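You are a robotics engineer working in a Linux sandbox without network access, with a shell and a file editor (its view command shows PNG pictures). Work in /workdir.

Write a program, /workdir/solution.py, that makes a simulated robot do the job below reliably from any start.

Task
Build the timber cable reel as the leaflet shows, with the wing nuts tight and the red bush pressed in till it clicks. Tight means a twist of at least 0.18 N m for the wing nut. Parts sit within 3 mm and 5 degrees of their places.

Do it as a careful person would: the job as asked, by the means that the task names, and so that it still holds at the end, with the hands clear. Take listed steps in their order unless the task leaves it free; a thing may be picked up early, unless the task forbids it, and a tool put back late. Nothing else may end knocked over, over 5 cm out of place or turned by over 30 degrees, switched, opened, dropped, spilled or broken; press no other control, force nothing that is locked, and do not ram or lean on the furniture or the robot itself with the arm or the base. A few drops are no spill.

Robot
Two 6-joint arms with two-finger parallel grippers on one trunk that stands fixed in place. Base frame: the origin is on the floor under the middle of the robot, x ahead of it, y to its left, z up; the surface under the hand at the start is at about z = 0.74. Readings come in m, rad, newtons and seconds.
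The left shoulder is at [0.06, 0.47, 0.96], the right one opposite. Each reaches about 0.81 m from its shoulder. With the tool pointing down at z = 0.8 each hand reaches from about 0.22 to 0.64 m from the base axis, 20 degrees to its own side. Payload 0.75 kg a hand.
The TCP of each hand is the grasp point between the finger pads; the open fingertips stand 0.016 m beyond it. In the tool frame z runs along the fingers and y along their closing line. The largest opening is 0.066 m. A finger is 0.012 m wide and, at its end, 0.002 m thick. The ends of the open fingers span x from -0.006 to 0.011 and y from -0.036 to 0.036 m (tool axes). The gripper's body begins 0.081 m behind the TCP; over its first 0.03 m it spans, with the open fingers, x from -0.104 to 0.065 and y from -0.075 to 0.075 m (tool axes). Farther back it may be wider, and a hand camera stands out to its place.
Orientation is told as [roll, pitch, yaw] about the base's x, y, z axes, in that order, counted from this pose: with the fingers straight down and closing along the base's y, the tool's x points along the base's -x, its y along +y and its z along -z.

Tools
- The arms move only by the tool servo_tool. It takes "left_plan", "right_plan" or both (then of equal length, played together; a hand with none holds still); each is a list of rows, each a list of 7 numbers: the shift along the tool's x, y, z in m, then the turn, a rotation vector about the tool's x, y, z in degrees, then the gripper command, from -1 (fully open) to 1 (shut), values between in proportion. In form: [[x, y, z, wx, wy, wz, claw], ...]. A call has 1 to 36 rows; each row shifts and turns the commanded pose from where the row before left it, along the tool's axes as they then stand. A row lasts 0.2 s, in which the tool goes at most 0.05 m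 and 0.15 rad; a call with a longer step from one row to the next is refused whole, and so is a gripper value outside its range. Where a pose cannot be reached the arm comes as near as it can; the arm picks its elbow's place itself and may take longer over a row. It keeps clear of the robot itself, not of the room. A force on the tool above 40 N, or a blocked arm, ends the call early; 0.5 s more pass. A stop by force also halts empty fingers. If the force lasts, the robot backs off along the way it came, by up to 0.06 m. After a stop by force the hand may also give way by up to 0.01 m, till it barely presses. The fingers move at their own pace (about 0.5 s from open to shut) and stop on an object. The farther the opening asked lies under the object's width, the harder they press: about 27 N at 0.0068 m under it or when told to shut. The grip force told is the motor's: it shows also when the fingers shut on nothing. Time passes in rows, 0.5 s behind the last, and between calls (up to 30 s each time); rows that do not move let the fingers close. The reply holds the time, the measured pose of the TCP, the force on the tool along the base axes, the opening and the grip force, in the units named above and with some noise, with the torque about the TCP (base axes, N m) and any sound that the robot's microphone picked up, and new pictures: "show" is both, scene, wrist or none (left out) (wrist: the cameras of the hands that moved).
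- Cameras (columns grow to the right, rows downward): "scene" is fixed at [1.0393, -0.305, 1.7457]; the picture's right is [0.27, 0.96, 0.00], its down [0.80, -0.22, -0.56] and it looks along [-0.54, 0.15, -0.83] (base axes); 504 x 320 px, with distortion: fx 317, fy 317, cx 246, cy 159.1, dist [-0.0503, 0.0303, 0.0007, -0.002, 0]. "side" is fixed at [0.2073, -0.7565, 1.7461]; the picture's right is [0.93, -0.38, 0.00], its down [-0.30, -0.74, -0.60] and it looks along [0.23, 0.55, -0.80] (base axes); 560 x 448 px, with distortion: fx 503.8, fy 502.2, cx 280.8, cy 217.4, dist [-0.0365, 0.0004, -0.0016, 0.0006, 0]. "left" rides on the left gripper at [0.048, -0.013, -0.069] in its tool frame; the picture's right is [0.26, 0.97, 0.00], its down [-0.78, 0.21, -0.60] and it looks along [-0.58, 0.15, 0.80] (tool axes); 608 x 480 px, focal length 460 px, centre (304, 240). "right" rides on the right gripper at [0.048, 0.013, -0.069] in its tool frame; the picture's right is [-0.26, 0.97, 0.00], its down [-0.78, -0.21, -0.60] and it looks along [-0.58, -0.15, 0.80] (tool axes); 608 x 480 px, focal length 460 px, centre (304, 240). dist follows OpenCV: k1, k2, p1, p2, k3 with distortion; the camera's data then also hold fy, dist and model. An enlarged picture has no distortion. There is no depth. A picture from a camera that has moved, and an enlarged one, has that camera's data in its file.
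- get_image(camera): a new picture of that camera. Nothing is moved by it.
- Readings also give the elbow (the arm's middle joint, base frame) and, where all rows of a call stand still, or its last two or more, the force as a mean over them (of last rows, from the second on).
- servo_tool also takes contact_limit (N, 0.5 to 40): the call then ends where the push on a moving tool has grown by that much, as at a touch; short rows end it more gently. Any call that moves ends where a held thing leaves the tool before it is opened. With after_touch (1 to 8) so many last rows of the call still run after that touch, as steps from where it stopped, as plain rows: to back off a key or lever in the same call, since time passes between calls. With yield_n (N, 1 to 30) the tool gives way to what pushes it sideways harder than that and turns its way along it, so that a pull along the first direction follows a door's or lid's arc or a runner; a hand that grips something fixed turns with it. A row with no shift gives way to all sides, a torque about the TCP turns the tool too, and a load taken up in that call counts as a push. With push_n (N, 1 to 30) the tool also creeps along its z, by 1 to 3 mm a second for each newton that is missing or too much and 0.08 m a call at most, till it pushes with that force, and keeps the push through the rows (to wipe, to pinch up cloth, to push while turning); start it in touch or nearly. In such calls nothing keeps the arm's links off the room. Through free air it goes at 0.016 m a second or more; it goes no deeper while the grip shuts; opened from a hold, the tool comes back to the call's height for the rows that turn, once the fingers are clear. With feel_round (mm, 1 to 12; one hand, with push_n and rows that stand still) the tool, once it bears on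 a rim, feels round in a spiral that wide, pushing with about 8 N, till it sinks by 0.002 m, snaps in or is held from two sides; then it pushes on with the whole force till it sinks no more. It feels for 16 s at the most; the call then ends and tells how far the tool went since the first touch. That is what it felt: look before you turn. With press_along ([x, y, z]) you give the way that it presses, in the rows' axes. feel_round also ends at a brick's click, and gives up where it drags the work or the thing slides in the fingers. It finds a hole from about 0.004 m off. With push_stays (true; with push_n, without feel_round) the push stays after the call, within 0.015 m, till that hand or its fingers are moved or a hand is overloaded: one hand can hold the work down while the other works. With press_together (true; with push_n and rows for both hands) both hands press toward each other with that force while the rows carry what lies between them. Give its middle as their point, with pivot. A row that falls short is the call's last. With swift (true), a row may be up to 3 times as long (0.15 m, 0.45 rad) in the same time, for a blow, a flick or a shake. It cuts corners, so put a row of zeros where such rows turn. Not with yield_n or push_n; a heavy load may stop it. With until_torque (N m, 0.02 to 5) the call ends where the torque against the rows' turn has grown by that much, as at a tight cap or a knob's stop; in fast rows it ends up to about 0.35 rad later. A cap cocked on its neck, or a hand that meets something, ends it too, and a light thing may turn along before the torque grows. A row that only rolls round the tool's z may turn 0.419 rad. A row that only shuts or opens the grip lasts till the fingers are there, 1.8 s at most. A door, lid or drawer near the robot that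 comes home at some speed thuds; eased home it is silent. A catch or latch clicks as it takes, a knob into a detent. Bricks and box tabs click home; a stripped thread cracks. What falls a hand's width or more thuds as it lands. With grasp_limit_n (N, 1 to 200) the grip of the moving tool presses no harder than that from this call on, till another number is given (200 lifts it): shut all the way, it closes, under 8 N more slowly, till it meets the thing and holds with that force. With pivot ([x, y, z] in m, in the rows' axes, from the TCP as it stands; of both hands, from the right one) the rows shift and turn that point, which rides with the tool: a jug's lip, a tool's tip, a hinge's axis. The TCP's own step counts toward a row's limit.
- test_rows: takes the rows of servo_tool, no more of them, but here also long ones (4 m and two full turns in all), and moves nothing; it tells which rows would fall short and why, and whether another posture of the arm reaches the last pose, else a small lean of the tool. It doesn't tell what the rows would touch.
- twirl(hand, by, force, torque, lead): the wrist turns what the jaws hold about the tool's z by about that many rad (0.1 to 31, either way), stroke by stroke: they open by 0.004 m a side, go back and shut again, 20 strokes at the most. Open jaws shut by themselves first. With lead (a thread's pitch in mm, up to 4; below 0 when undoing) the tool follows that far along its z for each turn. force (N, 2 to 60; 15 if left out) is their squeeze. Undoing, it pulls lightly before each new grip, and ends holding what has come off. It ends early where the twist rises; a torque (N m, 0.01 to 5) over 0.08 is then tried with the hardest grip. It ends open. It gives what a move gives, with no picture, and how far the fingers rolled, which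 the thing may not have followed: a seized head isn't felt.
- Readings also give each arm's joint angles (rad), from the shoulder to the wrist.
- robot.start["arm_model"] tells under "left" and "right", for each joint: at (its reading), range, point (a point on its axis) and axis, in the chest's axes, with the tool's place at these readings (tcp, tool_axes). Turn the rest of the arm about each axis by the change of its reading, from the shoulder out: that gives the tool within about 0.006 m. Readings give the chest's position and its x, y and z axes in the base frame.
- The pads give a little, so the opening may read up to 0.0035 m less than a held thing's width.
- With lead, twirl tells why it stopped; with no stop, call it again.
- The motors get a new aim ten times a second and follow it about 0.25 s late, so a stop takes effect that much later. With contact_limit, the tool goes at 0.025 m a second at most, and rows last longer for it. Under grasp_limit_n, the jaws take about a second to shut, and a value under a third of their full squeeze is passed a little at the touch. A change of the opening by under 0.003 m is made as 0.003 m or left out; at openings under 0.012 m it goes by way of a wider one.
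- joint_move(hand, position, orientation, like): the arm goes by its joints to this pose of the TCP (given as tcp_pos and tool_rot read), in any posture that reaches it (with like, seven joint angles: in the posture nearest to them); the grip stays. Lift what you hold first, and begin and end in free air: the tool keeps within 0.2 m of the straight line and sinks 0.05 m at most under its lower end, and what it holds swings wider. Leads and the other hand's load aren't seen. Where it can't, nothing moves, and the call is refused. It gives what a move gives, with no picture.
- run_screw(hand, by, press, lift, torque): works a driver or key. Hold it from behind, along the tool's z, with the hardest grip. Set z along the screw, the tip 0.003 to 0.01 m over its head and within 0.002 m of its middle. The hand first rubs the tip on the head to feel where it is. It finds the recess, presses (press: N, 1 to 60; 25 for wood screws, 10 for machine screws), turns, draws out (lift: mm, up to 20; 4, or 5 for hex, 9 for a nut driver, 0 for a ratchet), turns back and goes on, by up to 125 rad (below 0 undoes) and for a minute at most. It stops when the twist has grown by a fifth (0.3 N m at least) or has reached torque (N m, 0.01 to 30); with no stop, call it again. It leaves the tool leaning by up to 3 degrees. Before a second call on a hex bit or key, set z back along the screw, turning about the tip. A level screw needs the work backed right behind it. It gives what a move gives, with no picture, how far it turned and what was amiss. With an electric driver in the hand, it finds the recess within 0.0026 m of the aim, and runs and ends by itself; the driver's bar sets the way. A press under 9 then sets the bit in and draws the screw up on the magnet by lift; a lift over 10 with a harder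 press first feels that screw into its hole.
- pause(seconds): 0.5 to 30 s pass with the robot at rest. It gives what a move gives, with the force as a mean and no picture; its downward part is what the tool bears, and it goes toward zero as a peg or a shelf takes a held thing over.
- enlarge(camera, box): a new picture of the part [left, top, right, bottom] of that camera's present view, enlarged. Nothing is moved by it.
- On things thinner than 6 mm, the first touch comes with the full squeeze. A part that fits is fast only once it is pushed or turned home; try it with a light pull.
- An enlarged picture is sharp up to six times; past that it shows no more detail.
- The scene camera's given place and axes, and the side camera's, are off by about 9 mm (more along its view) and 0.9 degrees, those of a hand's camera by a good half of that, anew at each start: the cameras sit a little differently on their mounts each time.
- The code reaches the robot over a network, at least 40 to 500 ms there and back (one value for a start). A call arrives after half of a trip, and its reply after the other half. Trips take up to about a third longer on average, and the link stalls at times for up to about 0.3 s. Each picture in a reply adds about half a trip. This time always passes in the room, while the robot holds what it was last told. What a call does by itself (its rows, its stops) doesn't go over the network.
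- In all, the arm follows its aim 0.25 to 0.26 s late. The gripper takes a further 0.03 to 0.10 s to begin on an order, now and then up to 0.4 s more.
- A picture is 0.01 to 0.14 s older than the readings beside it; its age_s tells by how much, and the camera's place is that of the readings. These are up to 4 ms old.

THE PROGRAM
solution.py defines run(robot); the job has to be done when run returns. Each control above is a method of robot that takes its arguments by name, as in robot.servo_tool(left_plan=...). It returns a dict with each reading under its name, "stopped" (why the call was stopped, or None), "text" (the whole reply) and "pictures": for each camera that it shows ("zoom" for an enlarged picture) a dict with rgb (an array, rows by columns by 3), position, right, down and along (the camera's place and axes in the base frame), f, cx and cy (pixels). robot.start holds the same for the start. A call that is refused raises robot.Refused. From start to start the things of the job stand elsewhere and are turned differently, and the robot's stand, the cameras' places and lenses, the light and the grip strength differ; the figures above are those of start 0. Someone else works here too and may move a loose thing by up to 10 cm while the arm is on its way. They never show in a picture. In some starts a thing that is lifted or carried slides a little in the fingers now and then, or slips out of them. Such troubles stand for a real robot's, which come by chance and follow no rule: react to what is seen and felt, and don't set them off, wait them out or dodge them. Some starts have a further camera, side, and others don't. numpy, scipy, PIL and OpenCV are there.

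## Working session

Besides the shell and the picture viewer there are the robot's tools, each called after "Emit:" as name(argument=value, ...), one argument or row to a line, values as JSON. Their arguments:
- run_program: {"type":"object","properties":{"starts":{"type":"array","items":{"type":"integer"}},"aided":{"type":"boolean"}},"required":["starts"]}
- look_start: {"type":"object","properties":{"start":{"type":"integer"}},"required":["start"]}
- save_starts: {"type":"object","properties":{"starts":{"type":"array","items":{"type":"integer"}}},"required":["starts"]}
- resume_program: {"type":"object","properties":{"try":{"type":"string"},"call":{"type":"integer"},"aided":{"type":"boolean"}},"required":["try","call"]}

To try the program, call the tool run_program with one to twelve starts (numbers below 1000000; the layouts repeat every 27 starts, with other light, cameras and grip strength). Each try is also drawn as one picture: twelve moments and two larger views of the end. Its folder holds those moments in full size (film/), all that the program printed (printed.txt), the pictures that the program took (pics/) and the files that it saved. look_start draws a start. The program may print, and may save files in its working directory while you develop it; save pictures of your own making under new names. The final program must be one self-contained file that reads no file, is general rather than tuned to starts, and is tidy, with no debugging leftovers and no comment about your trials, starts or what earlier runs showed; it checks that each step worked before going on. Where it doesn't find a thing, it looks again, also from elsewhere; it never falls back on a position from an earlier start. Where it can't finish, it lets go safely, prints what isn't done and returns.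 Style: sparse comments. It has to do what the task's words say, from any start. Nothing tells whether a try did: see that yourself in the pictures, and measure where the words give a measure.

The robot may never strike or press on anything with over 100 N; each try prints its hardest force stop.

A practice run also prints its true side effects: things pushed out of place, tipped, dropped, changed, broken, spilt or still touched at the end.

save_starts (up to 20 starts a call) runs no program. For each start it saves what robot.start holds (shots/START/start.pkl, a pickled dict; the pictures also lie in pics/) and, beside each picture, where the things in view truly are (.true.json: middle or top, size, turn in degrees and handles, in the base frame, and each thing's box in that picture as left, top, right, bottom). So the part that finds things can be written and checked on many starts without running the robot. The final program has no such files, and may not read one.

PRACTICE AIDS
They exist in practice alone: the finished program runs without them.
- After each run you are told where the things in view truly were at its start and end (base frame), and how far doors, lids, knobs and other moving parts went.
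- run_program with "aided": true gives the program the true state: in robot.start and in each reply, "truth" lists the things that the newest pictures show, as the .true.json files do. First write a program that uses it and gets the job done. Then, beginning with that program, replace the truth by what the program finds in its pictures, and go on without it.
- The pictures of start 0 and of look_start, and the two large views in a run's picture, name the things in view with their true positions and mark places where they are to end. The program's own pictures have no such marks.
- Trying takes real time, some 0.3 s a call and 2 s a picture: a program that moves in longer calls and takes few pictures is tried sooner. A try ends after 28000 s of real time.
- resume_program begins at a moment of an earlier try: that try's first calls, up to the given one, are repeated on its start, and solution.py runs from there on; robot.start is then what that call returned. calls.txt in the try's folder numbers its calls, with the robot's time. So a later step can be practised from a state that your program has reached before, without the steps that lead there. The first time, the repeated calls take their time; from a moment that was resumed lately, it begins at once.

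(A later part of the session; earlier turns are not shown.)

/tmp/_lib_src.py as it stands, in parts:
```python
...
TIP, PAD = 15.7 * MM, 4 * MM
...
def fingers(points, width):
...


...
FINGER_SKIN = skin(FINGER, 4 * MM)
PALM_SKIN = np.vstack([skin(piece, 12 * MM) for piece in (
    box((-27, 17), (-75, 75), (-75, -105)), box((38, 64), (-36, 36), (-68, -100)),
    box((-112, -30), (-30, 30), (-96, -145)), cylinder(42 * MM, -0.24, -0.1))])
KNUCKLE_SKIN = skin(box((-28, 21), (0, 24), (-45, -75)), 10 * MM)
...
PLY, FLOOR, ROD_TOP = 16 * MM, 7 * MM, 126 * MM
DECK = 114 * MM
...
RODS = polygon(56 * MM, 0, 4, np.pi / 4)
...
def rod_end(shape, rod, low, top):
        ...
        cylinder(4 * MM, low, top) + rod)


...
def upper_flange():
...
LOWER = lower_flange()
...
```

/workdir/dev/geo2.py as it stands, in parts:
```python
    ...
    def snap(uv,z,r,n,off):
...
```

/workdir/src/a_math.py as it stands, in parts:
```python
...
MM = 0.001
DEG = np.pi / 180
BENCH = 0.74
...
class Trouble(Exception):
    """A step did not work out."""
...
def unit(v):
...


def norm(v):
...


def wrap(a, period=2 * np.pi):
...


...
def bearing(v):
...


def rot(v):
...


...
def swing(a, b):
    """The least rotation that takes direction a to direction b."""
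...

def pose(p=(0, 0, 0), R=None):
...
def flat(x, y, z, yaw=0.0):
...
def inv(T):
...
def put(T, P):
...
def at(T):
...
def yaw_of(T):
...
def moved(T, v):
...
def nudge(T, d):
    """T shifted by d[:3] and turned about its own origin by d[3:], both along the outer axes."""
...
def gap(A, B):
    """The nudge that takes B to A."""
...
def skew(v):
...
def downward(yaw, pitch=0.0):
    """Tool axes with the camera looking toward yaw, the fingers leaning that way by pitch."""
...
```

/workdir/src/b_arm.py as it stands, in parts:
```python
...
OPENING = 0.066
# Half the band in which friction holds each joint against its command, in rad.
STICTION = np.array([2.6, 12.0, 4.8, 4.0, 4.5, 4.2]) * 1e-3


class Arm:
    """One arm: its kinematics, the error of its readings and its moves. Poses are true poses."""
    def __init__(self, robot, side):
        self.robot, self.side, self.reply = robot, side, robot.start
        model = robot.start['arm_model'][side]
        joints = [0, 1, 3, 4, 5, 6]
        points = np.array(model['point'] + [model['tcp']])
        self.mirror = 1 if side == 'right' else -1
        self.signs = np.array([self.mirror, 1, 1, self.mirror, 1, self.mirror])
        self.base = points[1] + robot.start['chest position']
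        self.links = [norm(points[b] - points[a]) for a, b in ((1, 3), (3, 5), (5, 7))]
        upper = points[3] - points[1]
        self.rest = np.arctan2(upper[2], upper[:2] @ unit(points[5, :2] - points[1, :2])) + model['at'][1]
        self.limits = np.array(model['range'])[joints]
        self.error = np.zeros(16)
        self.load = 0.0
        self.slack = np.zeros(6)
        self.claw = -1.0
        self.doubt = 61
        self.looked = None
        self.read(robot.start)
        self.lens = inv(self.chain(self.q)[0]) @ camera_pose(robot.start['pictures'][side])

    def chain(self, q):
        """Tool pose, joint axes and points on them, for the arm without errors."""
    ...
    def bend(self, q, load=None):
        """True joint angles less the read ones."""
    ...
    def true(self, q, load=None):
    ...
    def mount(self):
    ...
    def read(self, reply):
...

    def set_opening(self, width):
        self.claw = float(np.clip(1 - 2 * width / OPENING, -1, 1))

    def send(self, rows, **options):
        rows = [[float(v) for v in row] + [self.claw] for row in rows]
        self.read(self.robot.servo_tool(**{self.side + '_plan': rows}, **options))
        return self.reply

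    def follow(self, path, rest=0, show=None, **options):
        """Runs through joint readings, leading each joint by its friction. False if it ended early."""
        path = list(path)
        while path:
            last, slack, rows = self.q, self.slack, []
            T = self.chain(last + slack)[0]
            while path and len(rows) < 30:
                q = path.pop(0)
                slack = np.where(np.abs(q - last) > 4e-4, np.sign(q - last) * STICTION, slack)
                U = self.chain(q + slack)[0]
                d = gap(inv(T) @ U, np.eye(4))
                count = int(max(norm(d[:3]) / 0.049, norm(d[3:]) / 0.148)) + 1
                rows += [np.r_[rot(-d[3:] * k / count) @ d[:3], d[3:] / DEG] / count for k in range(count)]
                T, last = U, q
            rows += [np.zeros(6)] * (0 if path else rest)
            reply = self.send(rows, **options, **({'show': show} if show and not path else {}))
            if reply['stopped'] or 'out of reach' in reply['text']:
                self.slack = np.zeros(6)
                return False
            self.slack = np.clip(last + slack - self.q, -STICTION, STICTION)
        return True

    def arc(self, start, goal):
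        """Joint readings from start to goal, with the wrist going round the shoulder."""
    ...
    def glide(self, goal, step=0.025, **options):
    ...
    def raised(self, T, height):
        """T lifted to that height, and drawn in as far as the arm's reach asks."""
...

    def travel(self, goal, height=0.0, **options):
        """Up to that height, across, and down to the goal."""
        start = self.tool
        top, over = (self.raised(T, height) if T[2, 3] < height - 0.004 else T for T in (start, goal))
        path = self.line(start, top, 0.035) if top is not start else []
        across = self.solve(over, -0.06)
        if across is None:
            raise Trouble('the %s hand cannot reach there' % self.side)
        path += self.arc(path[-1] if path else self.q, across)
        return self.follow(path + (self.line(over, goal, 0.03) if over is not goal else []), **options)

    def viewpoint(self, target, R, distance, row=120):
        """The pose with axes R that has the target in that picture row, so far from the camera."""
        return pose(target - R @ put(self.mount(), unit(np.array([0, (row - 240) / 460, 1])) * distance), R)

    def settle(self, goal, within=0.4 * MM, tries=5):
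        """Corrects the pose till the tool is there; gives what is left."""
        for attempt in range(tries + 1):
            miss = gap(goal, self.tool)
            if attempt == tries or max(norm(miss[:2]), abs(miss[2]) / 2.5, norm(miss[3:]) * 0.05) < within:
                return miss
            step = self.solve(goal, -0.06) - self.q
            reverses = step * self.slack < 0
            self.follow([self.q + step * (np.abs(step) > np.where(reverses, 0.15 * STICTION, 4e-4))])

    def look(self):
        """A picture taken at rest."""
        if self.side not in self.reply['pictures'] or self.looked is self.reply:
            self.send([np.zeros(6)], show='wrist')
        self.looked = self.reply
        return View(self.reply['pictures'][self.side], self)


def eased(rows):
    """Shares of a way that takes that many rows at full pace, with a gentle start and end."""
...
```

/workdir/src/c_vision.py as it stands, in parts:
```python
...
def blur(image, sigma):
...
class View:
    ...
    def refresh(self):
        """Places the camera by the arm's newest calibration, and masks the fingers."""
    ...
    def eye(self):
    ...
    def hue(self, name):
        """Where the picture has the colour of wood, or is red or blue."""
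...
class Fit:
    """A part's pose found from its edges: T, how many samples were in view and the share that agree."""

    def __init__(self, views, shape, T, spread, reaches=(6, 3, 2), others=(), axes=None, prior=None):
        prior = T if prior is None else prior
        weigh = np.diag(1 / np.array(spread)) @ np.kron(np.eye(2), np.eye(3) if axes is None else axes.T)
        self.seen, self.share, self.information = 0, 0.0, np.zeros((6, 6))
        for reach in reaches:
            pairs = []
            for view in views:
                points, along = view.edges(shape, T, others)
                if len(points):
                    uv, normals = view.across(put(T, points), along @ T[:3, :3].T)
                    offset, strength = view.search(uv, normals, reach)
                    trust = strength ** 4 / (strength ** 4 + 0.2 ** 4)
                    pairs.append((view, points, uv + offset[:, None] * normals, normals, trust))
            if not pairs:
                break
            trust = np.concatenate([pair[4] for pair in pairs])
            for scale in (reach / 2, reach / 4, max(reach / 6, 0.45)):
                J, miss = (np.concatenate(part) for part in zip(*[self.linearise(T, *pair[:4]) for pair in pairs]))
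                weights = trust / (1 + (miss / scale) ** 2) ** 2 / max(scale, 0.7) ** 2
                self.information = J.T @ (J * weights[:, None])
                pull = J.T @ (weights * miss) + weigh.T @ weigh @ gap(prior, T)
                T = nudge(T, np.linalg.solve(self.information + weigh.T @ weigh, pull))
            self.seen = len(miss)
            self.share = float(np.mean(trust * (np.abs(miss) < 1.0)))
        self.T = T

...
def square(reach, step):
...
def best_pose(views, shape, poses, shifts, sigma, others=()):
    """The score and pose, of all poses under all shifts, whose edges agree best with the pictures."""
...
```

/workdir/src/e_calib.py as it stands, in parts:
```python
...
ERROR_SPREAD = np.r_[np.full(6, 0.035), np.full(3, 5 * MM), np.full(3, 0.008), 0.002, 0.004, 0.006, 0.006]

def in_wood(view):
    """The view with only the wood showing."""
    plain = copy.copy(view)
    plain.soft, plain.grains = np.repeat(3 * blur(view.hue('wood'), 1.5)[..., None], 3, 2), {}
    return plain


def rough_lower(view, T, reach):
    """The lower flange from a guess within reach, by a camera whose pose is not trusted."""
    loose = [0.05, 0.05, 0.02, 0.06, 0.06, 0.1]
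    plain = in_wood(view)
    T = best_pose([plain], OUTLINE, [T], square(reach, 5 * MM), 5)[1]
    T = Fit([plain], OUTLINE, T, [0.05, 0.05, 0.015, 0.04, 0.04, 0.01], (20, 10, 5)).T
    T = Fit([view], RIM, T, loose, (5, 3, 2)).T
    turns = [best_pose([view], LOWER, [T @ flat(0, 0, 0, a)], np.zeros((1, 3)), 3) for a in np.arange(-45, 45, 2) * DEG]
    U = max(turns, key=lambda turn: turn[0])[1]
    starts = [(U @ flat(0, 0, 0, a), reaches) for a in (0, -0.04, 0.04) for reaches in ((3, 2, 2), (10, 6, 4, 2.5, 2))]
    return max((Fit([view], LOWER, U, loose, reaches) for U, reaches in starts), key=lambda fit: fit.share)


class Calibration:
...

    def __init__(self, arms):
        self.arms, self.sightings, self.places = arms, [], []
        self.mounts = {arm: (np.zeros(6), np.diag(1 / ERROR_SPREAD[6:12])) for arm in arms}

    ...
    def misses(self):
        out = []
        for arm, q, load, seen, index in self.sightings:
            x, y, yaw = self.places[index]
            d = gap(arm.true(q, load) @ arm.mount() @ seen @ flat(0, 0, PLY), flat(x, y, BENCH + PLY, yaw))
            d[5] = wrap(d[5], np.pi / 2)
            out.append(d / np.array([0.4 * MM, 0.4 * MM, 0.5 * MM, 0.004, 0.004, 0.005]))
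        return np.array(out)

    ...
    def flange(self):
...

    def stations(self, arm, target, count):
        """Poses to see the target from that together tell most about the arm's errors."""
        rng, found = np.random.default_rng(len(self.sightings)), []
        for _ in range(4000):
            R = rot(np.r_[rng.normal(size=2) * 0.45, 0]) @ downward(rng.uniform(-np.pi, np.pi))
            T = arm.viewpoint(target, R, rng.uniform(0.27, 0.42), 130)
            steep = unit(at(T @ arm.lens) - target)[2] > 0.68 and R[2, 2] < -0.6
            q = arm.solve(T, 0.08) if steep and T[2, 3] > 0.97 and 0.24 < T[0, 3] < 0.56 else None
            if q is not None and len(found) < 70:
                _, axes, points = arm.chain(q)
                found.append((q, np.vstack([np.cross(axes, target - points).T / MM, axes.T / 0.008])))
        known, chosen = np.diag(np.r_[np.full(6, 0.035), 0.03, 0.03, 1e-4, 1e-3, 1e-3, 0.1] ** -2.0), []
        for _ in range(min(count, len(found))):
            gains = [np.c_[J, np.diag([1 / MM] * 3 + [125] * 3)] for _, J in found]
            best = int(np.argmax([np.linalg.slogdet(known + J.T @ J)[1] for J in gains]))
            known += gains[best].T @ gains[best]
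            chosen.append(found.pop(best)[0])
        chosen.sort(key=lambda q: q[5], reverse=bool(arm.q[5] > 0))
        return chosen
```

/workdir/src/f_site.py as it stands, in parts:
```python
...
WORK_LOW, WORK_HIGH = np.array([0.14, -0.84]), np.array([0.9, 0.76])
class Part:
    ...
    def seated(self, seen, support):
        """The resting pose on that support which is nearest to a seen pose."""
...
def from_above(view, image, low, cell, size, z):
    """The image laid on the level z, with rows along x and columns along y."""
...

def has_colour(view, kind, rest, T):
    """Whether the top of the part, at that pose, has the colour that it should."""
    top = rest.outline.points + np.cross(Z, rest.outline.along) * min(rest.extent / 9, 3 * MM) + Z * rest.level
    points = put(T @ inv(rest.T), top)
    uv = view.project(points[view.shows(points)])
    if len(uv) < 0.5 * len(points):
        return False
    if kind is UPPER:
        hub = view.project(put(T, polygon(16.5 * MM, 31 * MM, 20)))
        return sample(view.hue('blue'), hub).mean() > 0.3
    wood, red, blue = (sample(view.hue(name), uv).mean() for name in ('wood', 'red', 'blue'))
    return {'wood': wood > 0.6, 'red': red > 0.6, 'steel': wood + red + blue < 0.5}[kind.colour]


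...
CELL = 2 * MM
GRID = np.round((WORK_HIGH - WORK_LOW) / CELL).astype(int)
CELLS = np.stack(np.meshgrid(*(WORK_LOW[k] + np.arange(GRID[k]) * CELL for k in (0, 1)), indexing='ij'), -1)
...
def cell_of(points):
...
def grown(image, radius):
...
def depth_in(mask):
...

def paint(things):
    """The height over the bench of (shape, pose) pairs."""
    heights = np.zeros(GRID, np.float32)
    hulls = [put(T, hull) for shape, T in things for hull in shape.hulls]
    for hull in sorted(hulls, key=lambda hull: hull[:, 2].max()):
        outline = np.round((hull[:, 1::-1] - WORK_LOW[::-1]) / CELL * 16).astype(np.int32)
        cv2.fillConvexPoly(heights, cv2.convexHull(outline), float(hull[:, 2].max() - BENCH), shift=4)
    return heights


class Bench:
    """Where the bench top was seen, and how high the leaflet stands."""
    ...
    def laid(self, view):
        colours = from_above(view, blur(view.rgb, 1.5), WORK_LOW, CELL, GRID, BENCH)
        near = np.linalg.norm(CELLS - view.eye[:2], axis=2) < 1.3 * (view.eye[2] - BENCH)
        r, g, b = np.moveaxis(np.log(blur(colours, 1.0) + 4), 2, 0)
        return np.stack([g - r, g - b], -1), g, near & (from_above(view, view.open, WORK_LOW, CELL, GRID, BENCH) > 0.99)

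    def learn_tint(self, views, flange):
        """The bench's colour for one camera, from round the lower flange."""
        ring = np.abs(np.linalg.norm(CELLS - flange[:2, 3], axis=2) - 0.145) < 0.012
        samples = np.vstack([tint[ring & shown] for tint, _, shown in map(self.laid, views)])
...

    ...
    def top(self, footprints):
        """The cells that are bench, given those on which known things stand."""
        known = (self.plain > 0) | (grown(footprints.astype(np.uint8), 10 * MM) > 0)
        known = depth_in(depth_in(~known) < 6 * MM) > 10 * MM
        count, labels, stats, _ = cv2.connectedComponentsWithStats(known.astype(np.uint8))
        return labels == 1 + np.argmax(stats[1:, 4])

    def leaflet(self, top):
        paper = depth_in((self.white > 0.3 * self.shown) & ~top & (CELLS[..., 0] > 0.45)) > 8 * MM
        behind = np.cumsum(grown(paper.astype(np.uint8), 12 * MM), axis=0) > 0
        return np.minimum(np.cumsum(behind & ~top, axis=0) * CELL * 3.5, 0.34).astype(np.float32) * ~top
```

View /workdir/v/a.png

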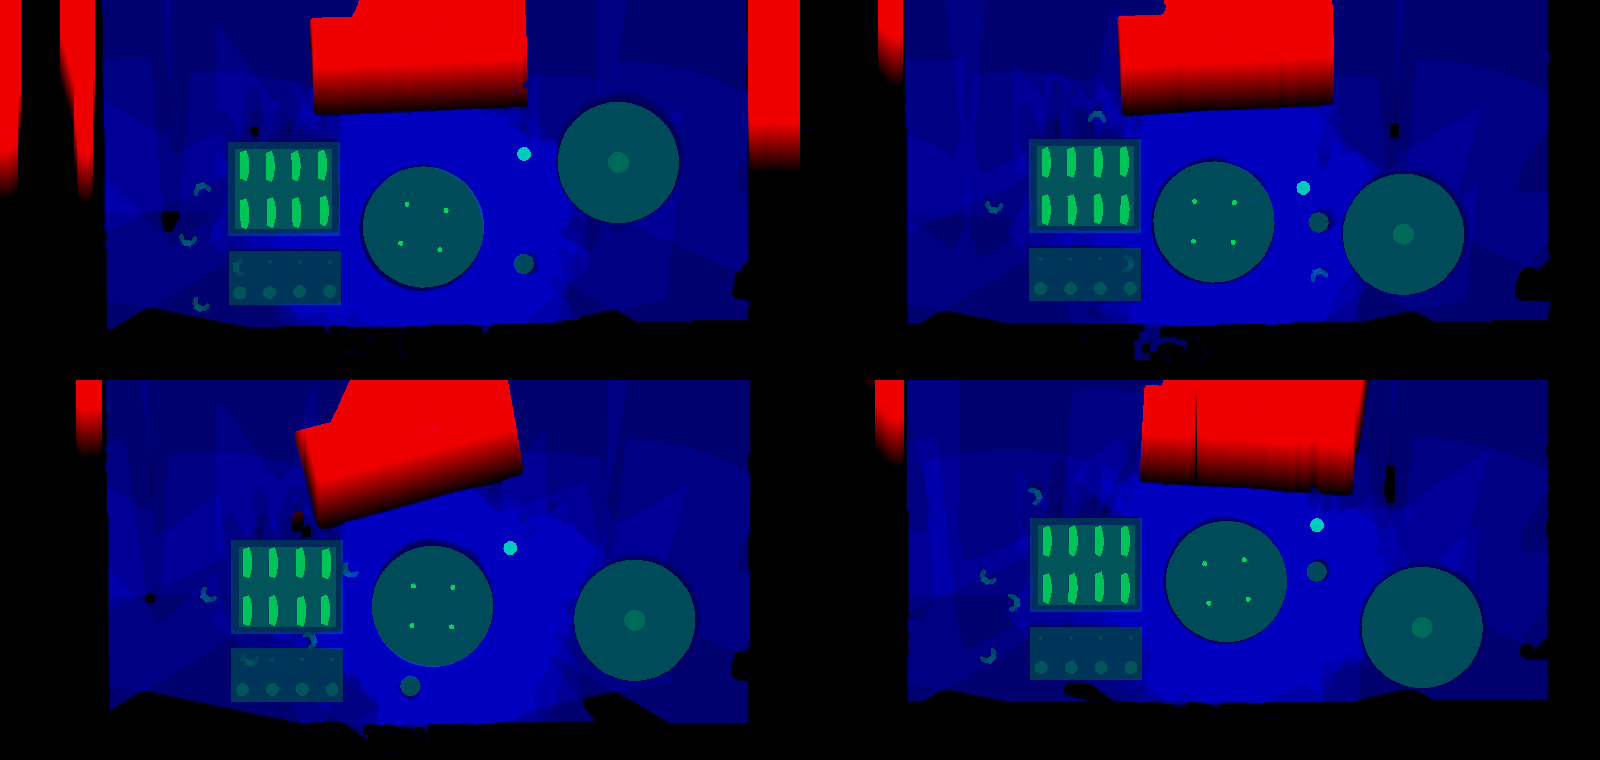

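```bash
cd /workdir && python3 - <<'E'
p='src/f_site.py'; s=open(p).read()
s=s.replace('''        known = depth_in(depth_in(~known) < 6 * MM) > 10 * MM
        count, labels, stats, _ = cv2.connectedComponentsWithStats(known.astype(np.uint8))
        return labels == 1 + np.argmax(stats[1:, 4])
''','''        return largest(depth_in(depth_in(~known) < 6 * MM) > 10 * MM)
''')
s=s.replace('''        paper = depth_in((self.white > 0.3 * self.shown) & ~top & (CELLS[..., 0] > 0.45)) > 8 * MM
''','''        flanked = (np.cumsum(top, axis=1) > 0) & (np.cumsum(top[:, ::-1], axis=1) > 0)[:, ::-1]
        paper = largest(depth_in((self.white > 0.3 * self.shown) & ~top & flanked) > 8 * MM)
''')
s=s.replace('''def paint(things):''','''def largest(mask):
    count, labels, stats, _ = cv2.connectedComponentsWithStats(mask.astype(np.uint8))
    return labels == 1 + np.argmax(stats[1:, 4]) if count > 1 else mask


def distance_to(point):
    return np.linalg.norm(CELLS - point[:2], axis=2)


def paint(things):''')
s=s.replace("near = np.linalg.norm(CELLS - view.eye[:2], axis=2) < 1.3","near = distance_to(view.eye) < 1.3")
s=s.replace("np.abs(np.linalg.norm(CELLS - flange[:2, 3], axis=2) - 0.145)","np.abs(distance_to(at(flange)) - 0.145)")
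s=s.replace('''def has_colour(''','''def wooden_discs(view):
    """Middles of the flanges without a blue hub, for a camera whose pose is only roughly known."""
    cell = 8 * MM
    size = ((WORK_HIGH - WORK_LOW) / cell).astype(int)
    wood, blue, shown = (from_above(view, blur(mask, 1.5), WORK_LOW, cell, size, BENCH + PLY).astype(np.float32)
                         for mask in (view.hue('wood'), view.hue('blue'), view.open))
    radii = np.hypot(*np.ogrid[-20:21, -20:21]) * cell

    def share(mask, zone):
        kernel = (zone / zone.sum()).astype(np.float32)
        return cv2.filter2D(mask, -1, kernel) / np.maximum(cv2.filter2D(shown, -1, kernel), 0.6)

    score = share(wood, radii < 0.112) - share(wood, (radii > 0.13) & (radii < 0.16)) - 10 * share(blue, radii < 0.06)
    peaks = np.argwhere((score > 0.55) & (score == cv2.dilate(score, np.ones((25, 25)))))
    return [(score[tuple(peak)], flat(*(WORK_LOW + peak * cell), BENCH)) for peak in peaks]


def has_colour(''')
s+='''

class Room:
    """The room that a hand has above a map of heights."""

    def __init__(self, heights):
        self.layers = {margin: grown(heights, margin * MM) + BENCH for margin in (2, 6, 10, 20)}

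    def over(self, points, margin):
        return float((points[:, 2] - self.layers[margin][cell_of(points)]).min())

    def cost(self, T, opening):
        """How tight it is for the hand at T; infinite where it would touch."""
        tips, body = hand_at(T, opening)
        if self.over(tips, 2) < -0.4 * MM or self.over(body, 6) < 3 * MM:
            return np.inf
        return (0.8 * (self.over(tips, 6) < -0.4 * MM) + 0.2 * (self.over(tips, 10) < -0.4 * MM)
                + 0.6 * (self.over(body, 10) < 8 * MM) + 0.2 * (self.over(body, 20) < 14 * MM))


def hand_at(T, opening):
    return (put(T, np.vstack(fingers(FINGER_SKIN, opening))),
            put(T, np.vstack([PALM_SKIN] + fingers(KNUCKLE_SKIN, opening))))
'''
open(p,'w').write(s)

p='src/c_vision.py'; s=open(p).read()
s=s.replace("reaches=(6, 3, 2), others=(), axes=None, prior=None):","reaches=(6, 3, 2), others=(), axes=None, prior=None, pivot=(0, 0, 0)):")
s=s.replace("""        weigh = np.diag(1 / np.array(spread)) @ np.kron(np.eye(2), np.eye(3) if axes is None else axes.T)
""","""        about = np.block([[np.eye(3), -skew(prior[:3, :3] @ pivot)], [np.zeros((3, 3)), np.eye(3)]])
        weigh = np.diag(1 / np.array(spread)) @ np.kron(np.eye(2), np.eye(3) if axes is None else axes.T)
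        middle, weighed = pose(pivot), weigh @ about
""")
s=s.replace("""                pull = J.T @ (weights * miss) + weigh.T @ weigh @ gap(prior, T)
                T = nudge(T, np.linalg.solve(self.information + weigh.T @ weigh, pull))
""","""                pull = J.T @ (weights * miss) + weighed.T @ weigh @ gap(prior @ middle, T @ middle)
                T = nudge(T, np.linalg.solve(self.information + weighed.T @ weighed, pull))
""")
open(p,'w').write(s)

p='src/b_arm.py'; s=open(p).read()
s=s.replace("""STICTION = np.array([2.6, 12.0, 4.8, 4.0, 4.5, 4.2]) * 1e-3
""","""STICTION = np.array([2.6, 12.0, 4.8, 4.0, 4.5, 4.2]) * 1e-3
# How far off a joint ends once it has been moved.
SCATTER = np.array([1.2, 2.6, 1.8, 2.0, 2.0, 2.0]) * 1e-3
""")
s=s.replace("""    def follow(self, path, rest=0, show=None, **options):""","""    def follow(self, path, rest=0, show=None, bearing_on=False, **options):""")
s=s.replace("""            last, slack, rows = self.q, self.slack, []
            T = self.chain(last + slack)[0]
""","""            last, slack, rows = self.q, np.clip(self.slack, -STICTION, STICTION), []
            T = self.chain(last + self.slack)[0]
""")
s=s.replace("""            self.slack = np.clip(last + slack - self.q, -STICTION, STICTION)
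""","""            self.slack = last + slack - self.q
            if not bearing_on:
                self.slack = np.clip(self.slack, -STICTION, STICTION)
""")
a=s.index("    def travel(self"); b=s.index("    def viewpoint(")
s=s[:a]+'''    def rise(self, T, height):
        """Joint readings from T up to that height."""
        steps = eased((height - T[2, 3]) / 0.035) if height > T[2, 3] + 0.003 else []
        return [self.solve(self.raised(T, T[2, 3] + t * (height - T[2, 3])), -0.06) for t in steps]

    def across(self, start, goal):
        """Like arc, but by way of an upright hand where the wrist would pass through straight."""
        path = self.arc(start, goal)
        if min(q[4] for q in path) < min(start[4], goal[4], 0.3) - 0.03:
            middle = self.chain(path[len(path) // 2])[0]
            upright = self.raised(pose(at(middle), swing(middle[:3, 2], -Z) @ middle[:3, :3]), 0)
            via = self.solve(upright, -0.06)
            path = self.arc(start, via) + self.arc(via, goal)
        return path

'''+s[b:]
a=s.index("    def settle(self"); b=s.index("    def look(self")
s=s[:a]+'''    def settle(self, goal, point=None, within=0.7 * MM, upright=1.5 * MM, tries=6):
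        """Moves as few joints as will do, till that point of the tool is at its goal."""
        point = pose((PAD, 0, 0.01) if point is None else point)
        weights = 1 / np.array([within, within, upright, 0.02, 0.02, 0.025])
        for attempt in range(tries + 1):
            miss = weights * gap(goal @ point, self.tool @ point)
            if norm(miss) < 1 + 0.08 * attempt or attempt == tries:
                log('  settle', attempt, miss / weights * 1e3)
                return norm(miss) < 2
            _, axes, places = self.chain(self.q + self.bend(self.q))
            J = np.vstack([np.cross(axes, at(self.tool @ point) - places).T, axes.T]) * weights[:, None]
            choices = []
            for moving in itertools.product((0, 1), repeat=6):
                step = np.linalg.solve((J * moving).T @ (J * moving) + 300 * np.eye(6), (J * moving).T @ miss)
                choices.append((norm(miss - J @ step) ** 2 + norm(J * moving * SCATTER) ** 2, step))
            self.follow([self.q + min(choices[1:], key=lambda choice: choice[0])[1]])

    def press(self, goal, beyond, step=0.008):
        """Aims that far below the goal; gives how far above the goal the tool stays."""
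        self.glide(moved(goal, -Z * beyond), step, bearing_on=True)
        return self.tool[2, 3] - goal[2, 3]

    def touch_down(self, goal):
        """Goes down to the goal and on, till something bears the tool."""
        for beyond in np.arange(3, 20, 4) * MM:
            if self.press(goal, beyond) + beyond > 3.2 * MM:
                break
        log('  touch', beyond * 1e3, gap(self.tool, goal) * 1e3)
        return self.tool[2, 3] - goal[2, 3]

    def grip(self, opening):
        """Sets the fingers, with any push taken off the arm."""
        self.set_opening(opening)
        self.follow([self.q], rest=2)

'''+s[b:]
s=s.replace("        self.looked = None\n","        self.looked = None\n        self.parked = False\n        self.part = self.grasp = self.held = None\n")
s=s.replace("        self.read(self.robot.servo_tool(","        self.parked = False\n        self.read(self.robot.servo_tool(")
open(p,'w').write(s)

p='src/e_calib.py'; s=open(p).read()
s=s.replace("d[5] = wrap(d[5], np.pi / 2)","d[5] = wrap(d[5], np.pi / 4)")
a=s.index("    def __init__(self, arms):"); b=s.index("    def stations(")
s=s[:a]+'''    def __init__(self, arms, flange):
        self.arms, self.flange, self.sightings = arms, flange, {}

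    def add(self, view, T):
        if not self.sightings:
            self.flange = flat(T[0, 3], T[1, 3], BENCH, yaw_of(T))
        self.sightings[view] = inv(view.camera) @ T

    def misses(self, arms):
        out = []
        for view, seen in self.sightings.items():
            if view.arm in arms:
                T = view.arm.true(view.q, view.load) @ view.arm.mount() @ seen
                d = gap(T @ flat(0, 0, PLY), self.flange @ flat(0, 0, PLY))
                d[5] = wrap(d[5], np.pi / 4)
                out.append(d / np.array([0.4 * MM, 0.4 * MM, 0.5 * MM, 0.004, 0.004, 0.005]))
        return np.array(out)

    def solve(self, arms):
        def residuals(p):
            for k, arm in enumerate(arms):
                arm.error = p[3 + 16 * k:19 + 16 * k].copy()
            self.flange = flat(p[0], p[1], BENCH, p[2])
            kept = (p[:3] - start[:3]) / (1e-4 if arms[0] is not self.arms[0] else 1.0)
            return np.concatenate([kept] + [arm.error / ERROR_SPREAD for arm in arms] + [self.misses(arms).ravel()])

        start = np.concatenate([self.flange[:2, 3], [yaw_of(self.flange)]] + [arm.error for arm in arms])
        scale = np.concatenate([np.full(3, 0.01)] + [ERROR_SPREAD] * len(arms))
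        residuals(least_squares(residuals, start, x_scale=scale, loss='soft_l1', f_scale=2, ftol=1e-3, max_nfev=12).x)

    def revise(self, views):
        """Fits the flange anew in each picture, beginning where all of them together put it."""
        for view in views:
            view.refresh()
        trials = [[Fit([view], LOWER, self.flange @ flat(0, 0, 0, turn), LOOSE, (5, 3, 2, 2)) for view in views]
                  for turn in (0, np.pi / 4)]
        turned = int(np.argmax([sum(fit.share for fit in fits) for fits in trials]))
        self.flange = self.flange @ flat(0, 0, 0, turned * np.pi / 4)
        for view, fit in zip(views, trials[turned]):
            self.sightings.pop(view, None)
            if fit.share > 0.68 and fit.seen > 150:
                self.sightings[view] = inv(view.camera) @ fit.T

'''+s[b:]
s=s.replace("    loose = [0.05, 0.05, 0.02, 0.06, 0.06, 0.1]\n","").replace("loose","LOOSE")
s=s.replace("\n\n\ndef in_wood","\nLOOSE = [0.05, 0.05, 0.02, 0.06, 0.06, 0.1]\n\n\ndef in_wood")
s=s.replace("""    def stations(self, arm, target, count):
        \"\"\"Poses to see the target from that together tell most about the arm's errors.\"\"\"
        rng, found = np.random.default_rng(len(self.sightings)), []
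""","""    def stations(self, arm, count, seed):
        \"\"\"Postures to see the flange from that together tell most about the arm's errors.\"\"\"
        rng, found, target = np.random.default_rng(seed), [], at(self.flange) + Z * 0.03
""")
s=s.replace("""            if q is not None and len(found) < 70:
""","""            if len(found) == 70:
                break
            if q is not None:
""")
open(p,'w').write(s)
E
cat > src/g_hands.py <<'E'


# ---------------------------------------------------------------- handling

BACK = pose((0, 0, -45 * MM))
UPPER_SEAT = flat(0, 0, DECK - PLY)
DECK_SHAPE = upper_flange().shape
for rod in RODS:
    rod_end(DECK_SHAPE, rod, PLY + 4 * MM, ROD_TOP - DECK + PLY)


class Lost(Trouble):
    """A part is not where it was thought to be."""

    def __init__(self, part, place):
        super().__init__('the %s was lost from sight' % part.kind.name)
        self.part, self.place = part, place


class Workplace:
    """What stands on the bench, and the moves of the hands among it."""

    def __init__(self, robot):
        self.robot = robot
        self.right, self.left = self.arms = [Arm(robot, 'right'), Arm(robot, 'left')]
        self.bench, self.top, self.reel = Bench(), None, None
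        self.ground = np.full(GRID, 0.16, np.float32)
        self.loose, self.built = [], []

    @property
    def decked(self):
        return any(kind is UPPER for kind, _ in self.built)

    def things(self, without=None):
        loose = [(part.kind.shape, part.T) for part in self.loose if part is not without and part.T is not None]
        return loose + [(kind.shape, self.reel @ seat) for kind, seat in self.built]

    def heights(self, without=None):
        reel = [] if self.reel is None else [(LOWER, self.reel)]
        return np.maximum(self.ground, paint(reel + self.things(without)))

    def access(self, arm, room, T, opening):
        """What it costs the arm to work at T; infinite where it cannot."""
        q = arm.solve(T)
        if q is None:
            return np.inf
        cost = (np.arccos(np.clip(-T[2, 2], -1, 1)) ** 2 + 3 * max(0.55 - q[4], 0) + max(abs(q[3]) - 1.2, 0)
                + 0.02 * q[5] ** 2 + 2 * max(abs(q[5]) - 2.5, 0) + 3 * max(2.05 - arm.rest - q[2], 0))
        cost += room.cost(T, opening)
        if cost < np.inf and any(arm.solve(U) is None for U in (T @ BACK, moved(T, Z * 0.035), moved(T, -Z * 0.01))):
            return np.inf
        return cost if cost < np.inf and room.cost(T @ BACK, opening) < np.inf else np.inf

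    def go(self, arm, goal, **options):
        """Takes the hand, and what it holds, over everything to the goal."""
        for other in self.arms:
            if other is not arm and not other.parked and not options.pop('beside', False):
                self.park(other)
        room, start, end = Room(self.heights(arm.part)), arm.tool, arm.solve(goal, -0.06)
        cargo = np.zeros((1, 3)) if arm.part is None else put(arm.held, arm.part.kind.skin)

        def clearance(q, margin):
            T = arm.true(q)
            return room.over(np.vstack(hand_at(T, max(arm.width, arm.opening)) + (put(T, cargo),)), margin)

        lowest = min(start[2, 3], goal[2, 3])
        for height in [] if end is None else lowest + np.arange(0, 0.33, 0.025):
            try:
                up, down = arm.rise(start, height), arm.rise(goal, height)
                middle = arm.across(up[-1] if up else arm.q, down[-1] if down else end)
            except Trouble:
                break
            if all(clearance(q, 20) > 16 * MM for q in [up[-1] if up else arm.q] + middle):
                slanted = [q for T, path in ((start, up), (goal, down)) for q in path
                           if norm((at(arm.true(q)) - at(T))[:2]) > 5 * MM]
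                if all(clearance(q, 2) > 0 for q in slanted):
                    if not arm.follow(up + middle + down[-2::-1] + [end] * bool(down), **options):
                        raise Trouble('the %s arm was stopped on its way' % arm.side)
                    return
        raise Trouble('the %s hand finds no free way' % arm.side)

    def park(self, arm):
        if not arm.parked:
            self.go(arm, pose((0.26, -0.5 * arm.mirror, 1.03), downward(0.3 * arm.mirror)), beside=True)
            arm.parked = True

    def view_of(self, arm, target, distance, turn=0.0, **options):
        """A picture of the target from about that far above it, or None if the arm cannot get one."""
        room, choices = Room(self.heights(arm.part) + 0.03), []
        for yaw, pitch in itertools.product((0, 0.5, -0.5, 1.1, -1.1), (-0.4, -0.2, 0, 0.2, 0.4, 0.6)):
            T = arm.viewpoint(target, downward(bearing(target - arm.base) + turn + yaw, pitch), distance, 150)
            if arm.solve(T, 0.03) is not None and room.cost(T, OPENING) == 0:
                choices.append((abs(yaw) * 0.4 + abs(pitch + 0.3), T))
        if not choices:
            return None
        arm.set_opening(OPENING)
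        self.go(arm, min(choices, key=lambda choice: choice[0])[1], rest=1, show='wrist', **options)
        return arm.look()

    def see(self, view, part, reach=10 * MM):
        """The part's pose as this picture has it, or None."""
        kind, others = part.kind, self.things(part)
        guess = best_pose([view], kind.shape, [part.T], square(reach, max(1.2 * MM, reach / 12)), 3, others)[1]
        tilt = 0.008 if part.rest is kind.rests[0] else 0.08
        spread = [5 * MM, 5 * MM, 5 * MM, tilt, tilt, 0.01 if kind.is_round and tilt < 0.01 else 0.15]
        towards = unit(view.eye - part.middle)
        fits = [Fit([view], kind.shape, moved(guess, towards * d * MM), spread, (9, 5, 3, 2), others, pivot=kind.middle)
                for d in (0, -5, 5)]
        fit = max(fits, key=lambda fit: fit.share)
        log('  see', kind.name, round(fit.share, 2), fit.seen, gap(fit.T, part.T) * 1e3)
        snap('see', view, [(kind.shape, fit.T)], others)
        return fit.T if fit.share > 0.5 and fit.seen > 25 else None

    def see_reel(self, view, held=(), reach=6 * MM):
        """The reel's pose as this picture has it, or None."""
        shape, seat = (DECK_SHAPE, UPPER_SEAT) if self.decked else (LOWER, np.eye(4))
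        others = [thing for thing in self.things(view.arm.part) if thing[0] is not UPPER.shape or not self.decked]
        others += list(held)
        guess = best_pose([view], shape, [self.reel @ seat], square(reach, max(1.5 * MM, reach / 12)), 3, others)[1]
        fits = [Fit([view], shape, T, [4 * MM, 4 * MM, 3 * MM, 0.006, 0.006, 0.03], (8, 5, 3, 2), others, pivot=Z * PLY)
                for T in (guess, self.reel @ seat)]
        fit = max(fits, key=lambda fit: fit.share)
        log('  reel', round(fit.share, 2), fit.seen, gap(fit.T, self.reel @ seat) * 1e3)
        snap('reel', view, [(shape, fit.T)] + list(held), others)
        return fit.T @ inv(seat) if fit.share > 0.5 and fit.seen > 60 else None

    def see_held(self, arm, view):
        """Finds how the part lies in the fingers."""
        self.check_hold(arm)
        kind, contact, axes = arm.part.kind, arm.grasp.contact, view.tool[:3, :3]
        known = view.tool @ arm.held
        spread = [3 * MM, 0.8 * MM, 3 * MM, 0.012, 0.04, 0.015]
        turns = [known @ pose(contact) @ pose(R=rot(arm.held[1, :3] * a * DEG)) @ pose(-contact) for a in range(-24, 25, 6)]
        slid = best_pose([view], kind.shape, turns, square(12 * MM, 1.5 * MM) @ axes[:, [0, 2, 1]].T, 4)[1]
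        fits = [Fit([view], kind.shape, T, spread, (12, 7, 4, 2.5, 2), axes=axes, pivot=contact) for T in (known, slid)]
        fit = fits[fits[1].share > fits[0].share + 0.12]
        log('  held', [round(f.share, 2) for f in fits], fit.seen, gap(inv(view.tool) @ fit.T @ pose(contact), arm.held @ pose(contact)) * 1e3)
        snap('held', view, [(kind.shape, fit.T)], ())
        if fit.share > 0.4 and fit.seen > 15:
            arm.held = inv(view.tool) @ fit.T
        return kind.shape, view.tool @ arm.held

    def check_hold(self, arm):
        if not -5 * MM < arm.width - arm.grasp.width < 2 * MM:
            part, place = arm.part, at(arm.tool)
            log('  width', arm.width)
            if arm.width > 2 * MM:
                raise Trouble('the %s sits badly in the fingers' % part.kind.name)
            arm.part, arm.load, part.T = None, 0.0, None
            raise Lost(part, place)

    def pick(self, arm, part, grasp):
        kind = part.kind
        log('pick', arm.side, kind.name, at(part.T) * 1e3, 'tilt', round(grasp.tilt / DEG), 'q', arm.solve(part.T @ grasp.T))
        arm.set_opening(grasp.opening)
        self.go(arm, part.T @ grasp.T @ BACK, rest=1, show='wrist')
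        seen = self.see(arm.look(), part)
        if seen is None:
            place, part.T = part.middle, None
            raise Lost(part, place)
        goal = seen @ grasp.T
        flush = kind is WASHER and self.heights(part)[cell_of(put(goal, (PAD, 0.016, TIP)))] > seen[2, 3] - BENCH - 5 * MM
        arm.glide(goal @ pose((0, 0, -10 * MM)), 0.018)
        arm.settle(goal @ pose((0, 0, -10 * MM)), within=1.3 * MM, upright=3 * MM, tries=3)
        if flush:
            arm.touch_down(goal)
        else:
            arm.glide(goal, 0.01)
            arm.settle(goal, within=1.3 * MM, upright=min(1.2 * MM + kind.radius / 40, 2.5 * MM), tries=4)
        miss = gap(arm.tool, goal)
        if norm(miss[:3]) > 5 * MM:
            part.failed.append(grasp)
            raise Trouble('the fingers do not get round the %s' % kind.name)
        arm.set_opening(0)
        arm.send([np.zeros(6)] * 2)
        contact = put(inv(arm.tool) @ seen, grasp.contact) * (1, 0, 1)
        R = (inv(arm.tool) @ seen)[:3, :3]
        R = swing(R @ grasp.T[:3, 1], Y) @ R
        arm.part, arm.grasp, arm.held = part, grasp, pose(contact - R @ grasp.contact, R)
        log('  grip', round(arm.width * 1e3, 1), arm.reply[arm.side + '_grasp_force'], miss * 1e3)
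        if abs(arm.width - grasp.width + 1.5 * MM) > 3.2 * MM:
            arm.part = None
            part.failed.append(grasp)
            raise Trouble('the fingers missed the %s' % kind.name)
        lifted = moved(arm.tool, Z * 0.03)
        arm.load = kind.weight
        arm.glide(lifted, 0.012)
        self.check_hold(arm)

    def let_go(self, arm, room=6 * MM):
        """Opens the fingers and draws them back; gives the pose that the part had."""
        T, start = arm.tool @ arm.held, arm.tool
        arm.grip(min(arm.grasp.width + 2 * room, OPENING))
        arm.part, arm.load = None, 0.0
        arm.glide(arm.raised(start @ BACK, 0), 0.015)
        return T

    def set_down(self, arm, goal, rest):
        part = arm.part
        log('set', arm.side, at(goal) * 1e3, 'q', arm.solve(goal @ inv(arm.held)))
        self.go(arm, moved(goal @ inv(arm.held), Z * 0.03), rest=1, show='wrist')
        self.see_held(arm, arm.look())
        tool = goal @ inv(arm.held)
        arm.glide(moved(tool, Z * 7 * MM), 0.015)
        arm.settle(moved(tool, Z * 7 * MM), within=3 * MM, upright=3 * MM, tries=2)
        arm.touch_down(tool)
        self.check_hold(arm)
        part.rest, part.failed = rest, []
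        part.T = part.seated(self.let_go(arm), (goal @ inv(rest.T))[2, 3])

    def spots(self, part, arms, taken=None, count=7):
        """Free places for the part within reach of those arms, with their costs."""
        heights, radius = self.heights(part), part.rest.extent if part.kind is not TUBE else 0.013
        free = depth_in(self.top & (heights == 0) & (True if taken is None else ~taken))
        cost = 25 * np.maximum(radius + 0.035 - free, 0) + 6 * np.maximum(0.1 - depth_in(heights < 0.06), 0)
        cost[free < radius + 0.008] = np.inf
        levels = np.zeros(GRID)
        if self.decked and part.kind in (WASHER, NUT):
            deck = (np.abs(distance_to(at(self.reel)) - 0.099) < CELL) & (grown(heights, 0.028) < DECK + 3 * MM)
            cost[deck], levels[deck] = 0, DECK
        for arm in arms:
            span = distance_to(arm.base)
            cost += (12 if arm is self.right else 5) * np.maximum(span - 0.5, 0) + 5 * np.maximum(0.4 - span, 0)
        found = []
        while len(found) < count and cost.min() < 4:
            best = np.unravel_index(cost.argmin(), cost.shape)
            found.append((float(cost[best]), np.r_[CELLS[best], BENCH + levels[best]]))
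            cost[distance_to(CELLS[best]) < 0.03] = np.inf
        return found

    def takes(self, arm, room, part, grasps):
        costs = [(self.access(arm, room, part.T @ grasp.T, grasp.opening) + grasp.cost + 2 * part.failed.count(grasp), grasp)
                 for grasp in grasps]
        return sorted((pair for pair in costs if pair[0] < np.inf), key=lambda pair: pair[0])

    def shift(self, part, arms, rest, goals):
        """Moves the part to the best of the (cost, pose) goals that one of the arms can manage."""
        room, choices = Room(self.heights(part)), []
        for arm in arms:
            for cost, grasp in self.takes(arm, room, part, part.kind.grasps):
                tilt = np.arccos(np.clip(-(rest.T @ grasp.T)[2, 2], -1, 1))
                choices += [(cost + more + tilt ** 2, cost + more, arm, grasp, goal) for more, goal in goals if tilt < 1.65]
        best = np.inf, None
        for least, cost, arm, grasp, goal in sorted(choices, key=lambda choice: choice[0])[:6000]:
            if least > best[0] - 0.25:
                break
            cost += self.access(arm, room, goal @ grasp.T, grasp.opening)
            if cost < best[0]:
                best = cost, arm, grasp, goal
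        if best[1] is None:
            return False
        log('shift cost', round(best[0], 2))
        self.pick(best[1], part, best[2])
        self.set_down(best[1], best[3], rest)
        return True


def stands(spots, rest, step=15):
    return [(cost, flat(*spot, yaw) @ rest.T) for cost, spot in spots for yaw in np.arange(0, 360, step) * DEG]
E
python3 - <<'E'
p='/workdir/src/b_arm.py'; s=open(p).read()
s=s.replace("""        self.claw = float(np.clip(1 - 2 * width / OPENING, -1, 1))
""","""        self.opening = width
""").replace("        self.claw = -1.0\n","        self.opening = OPENING\n")
s=s.replace("""        rows = [[float(v) for v in row] + [self.claw] for row in rows]
""","""        claw = float(np.clip(1 - 2 * self.opening / OPENING, -1, 1))
        rows = [[float(v) for v in row] + [claw] for row in rows]
""")
s=s.replace("""    def set_opening(self, width):
        self.opening = width

""","")
s=s.replace("self.set_opening(opening)","self.opening = opening")
open(p,'w').write(s)
import re
p='/workdir/src/g_hands.py'; s=open(p).read()
s=re.sub(r"arm\.set_opening\((.*)\)\n",r"arm.opening = \1\n",s)
open(p,'w').write(s)
E
```

```text
(no output)
```

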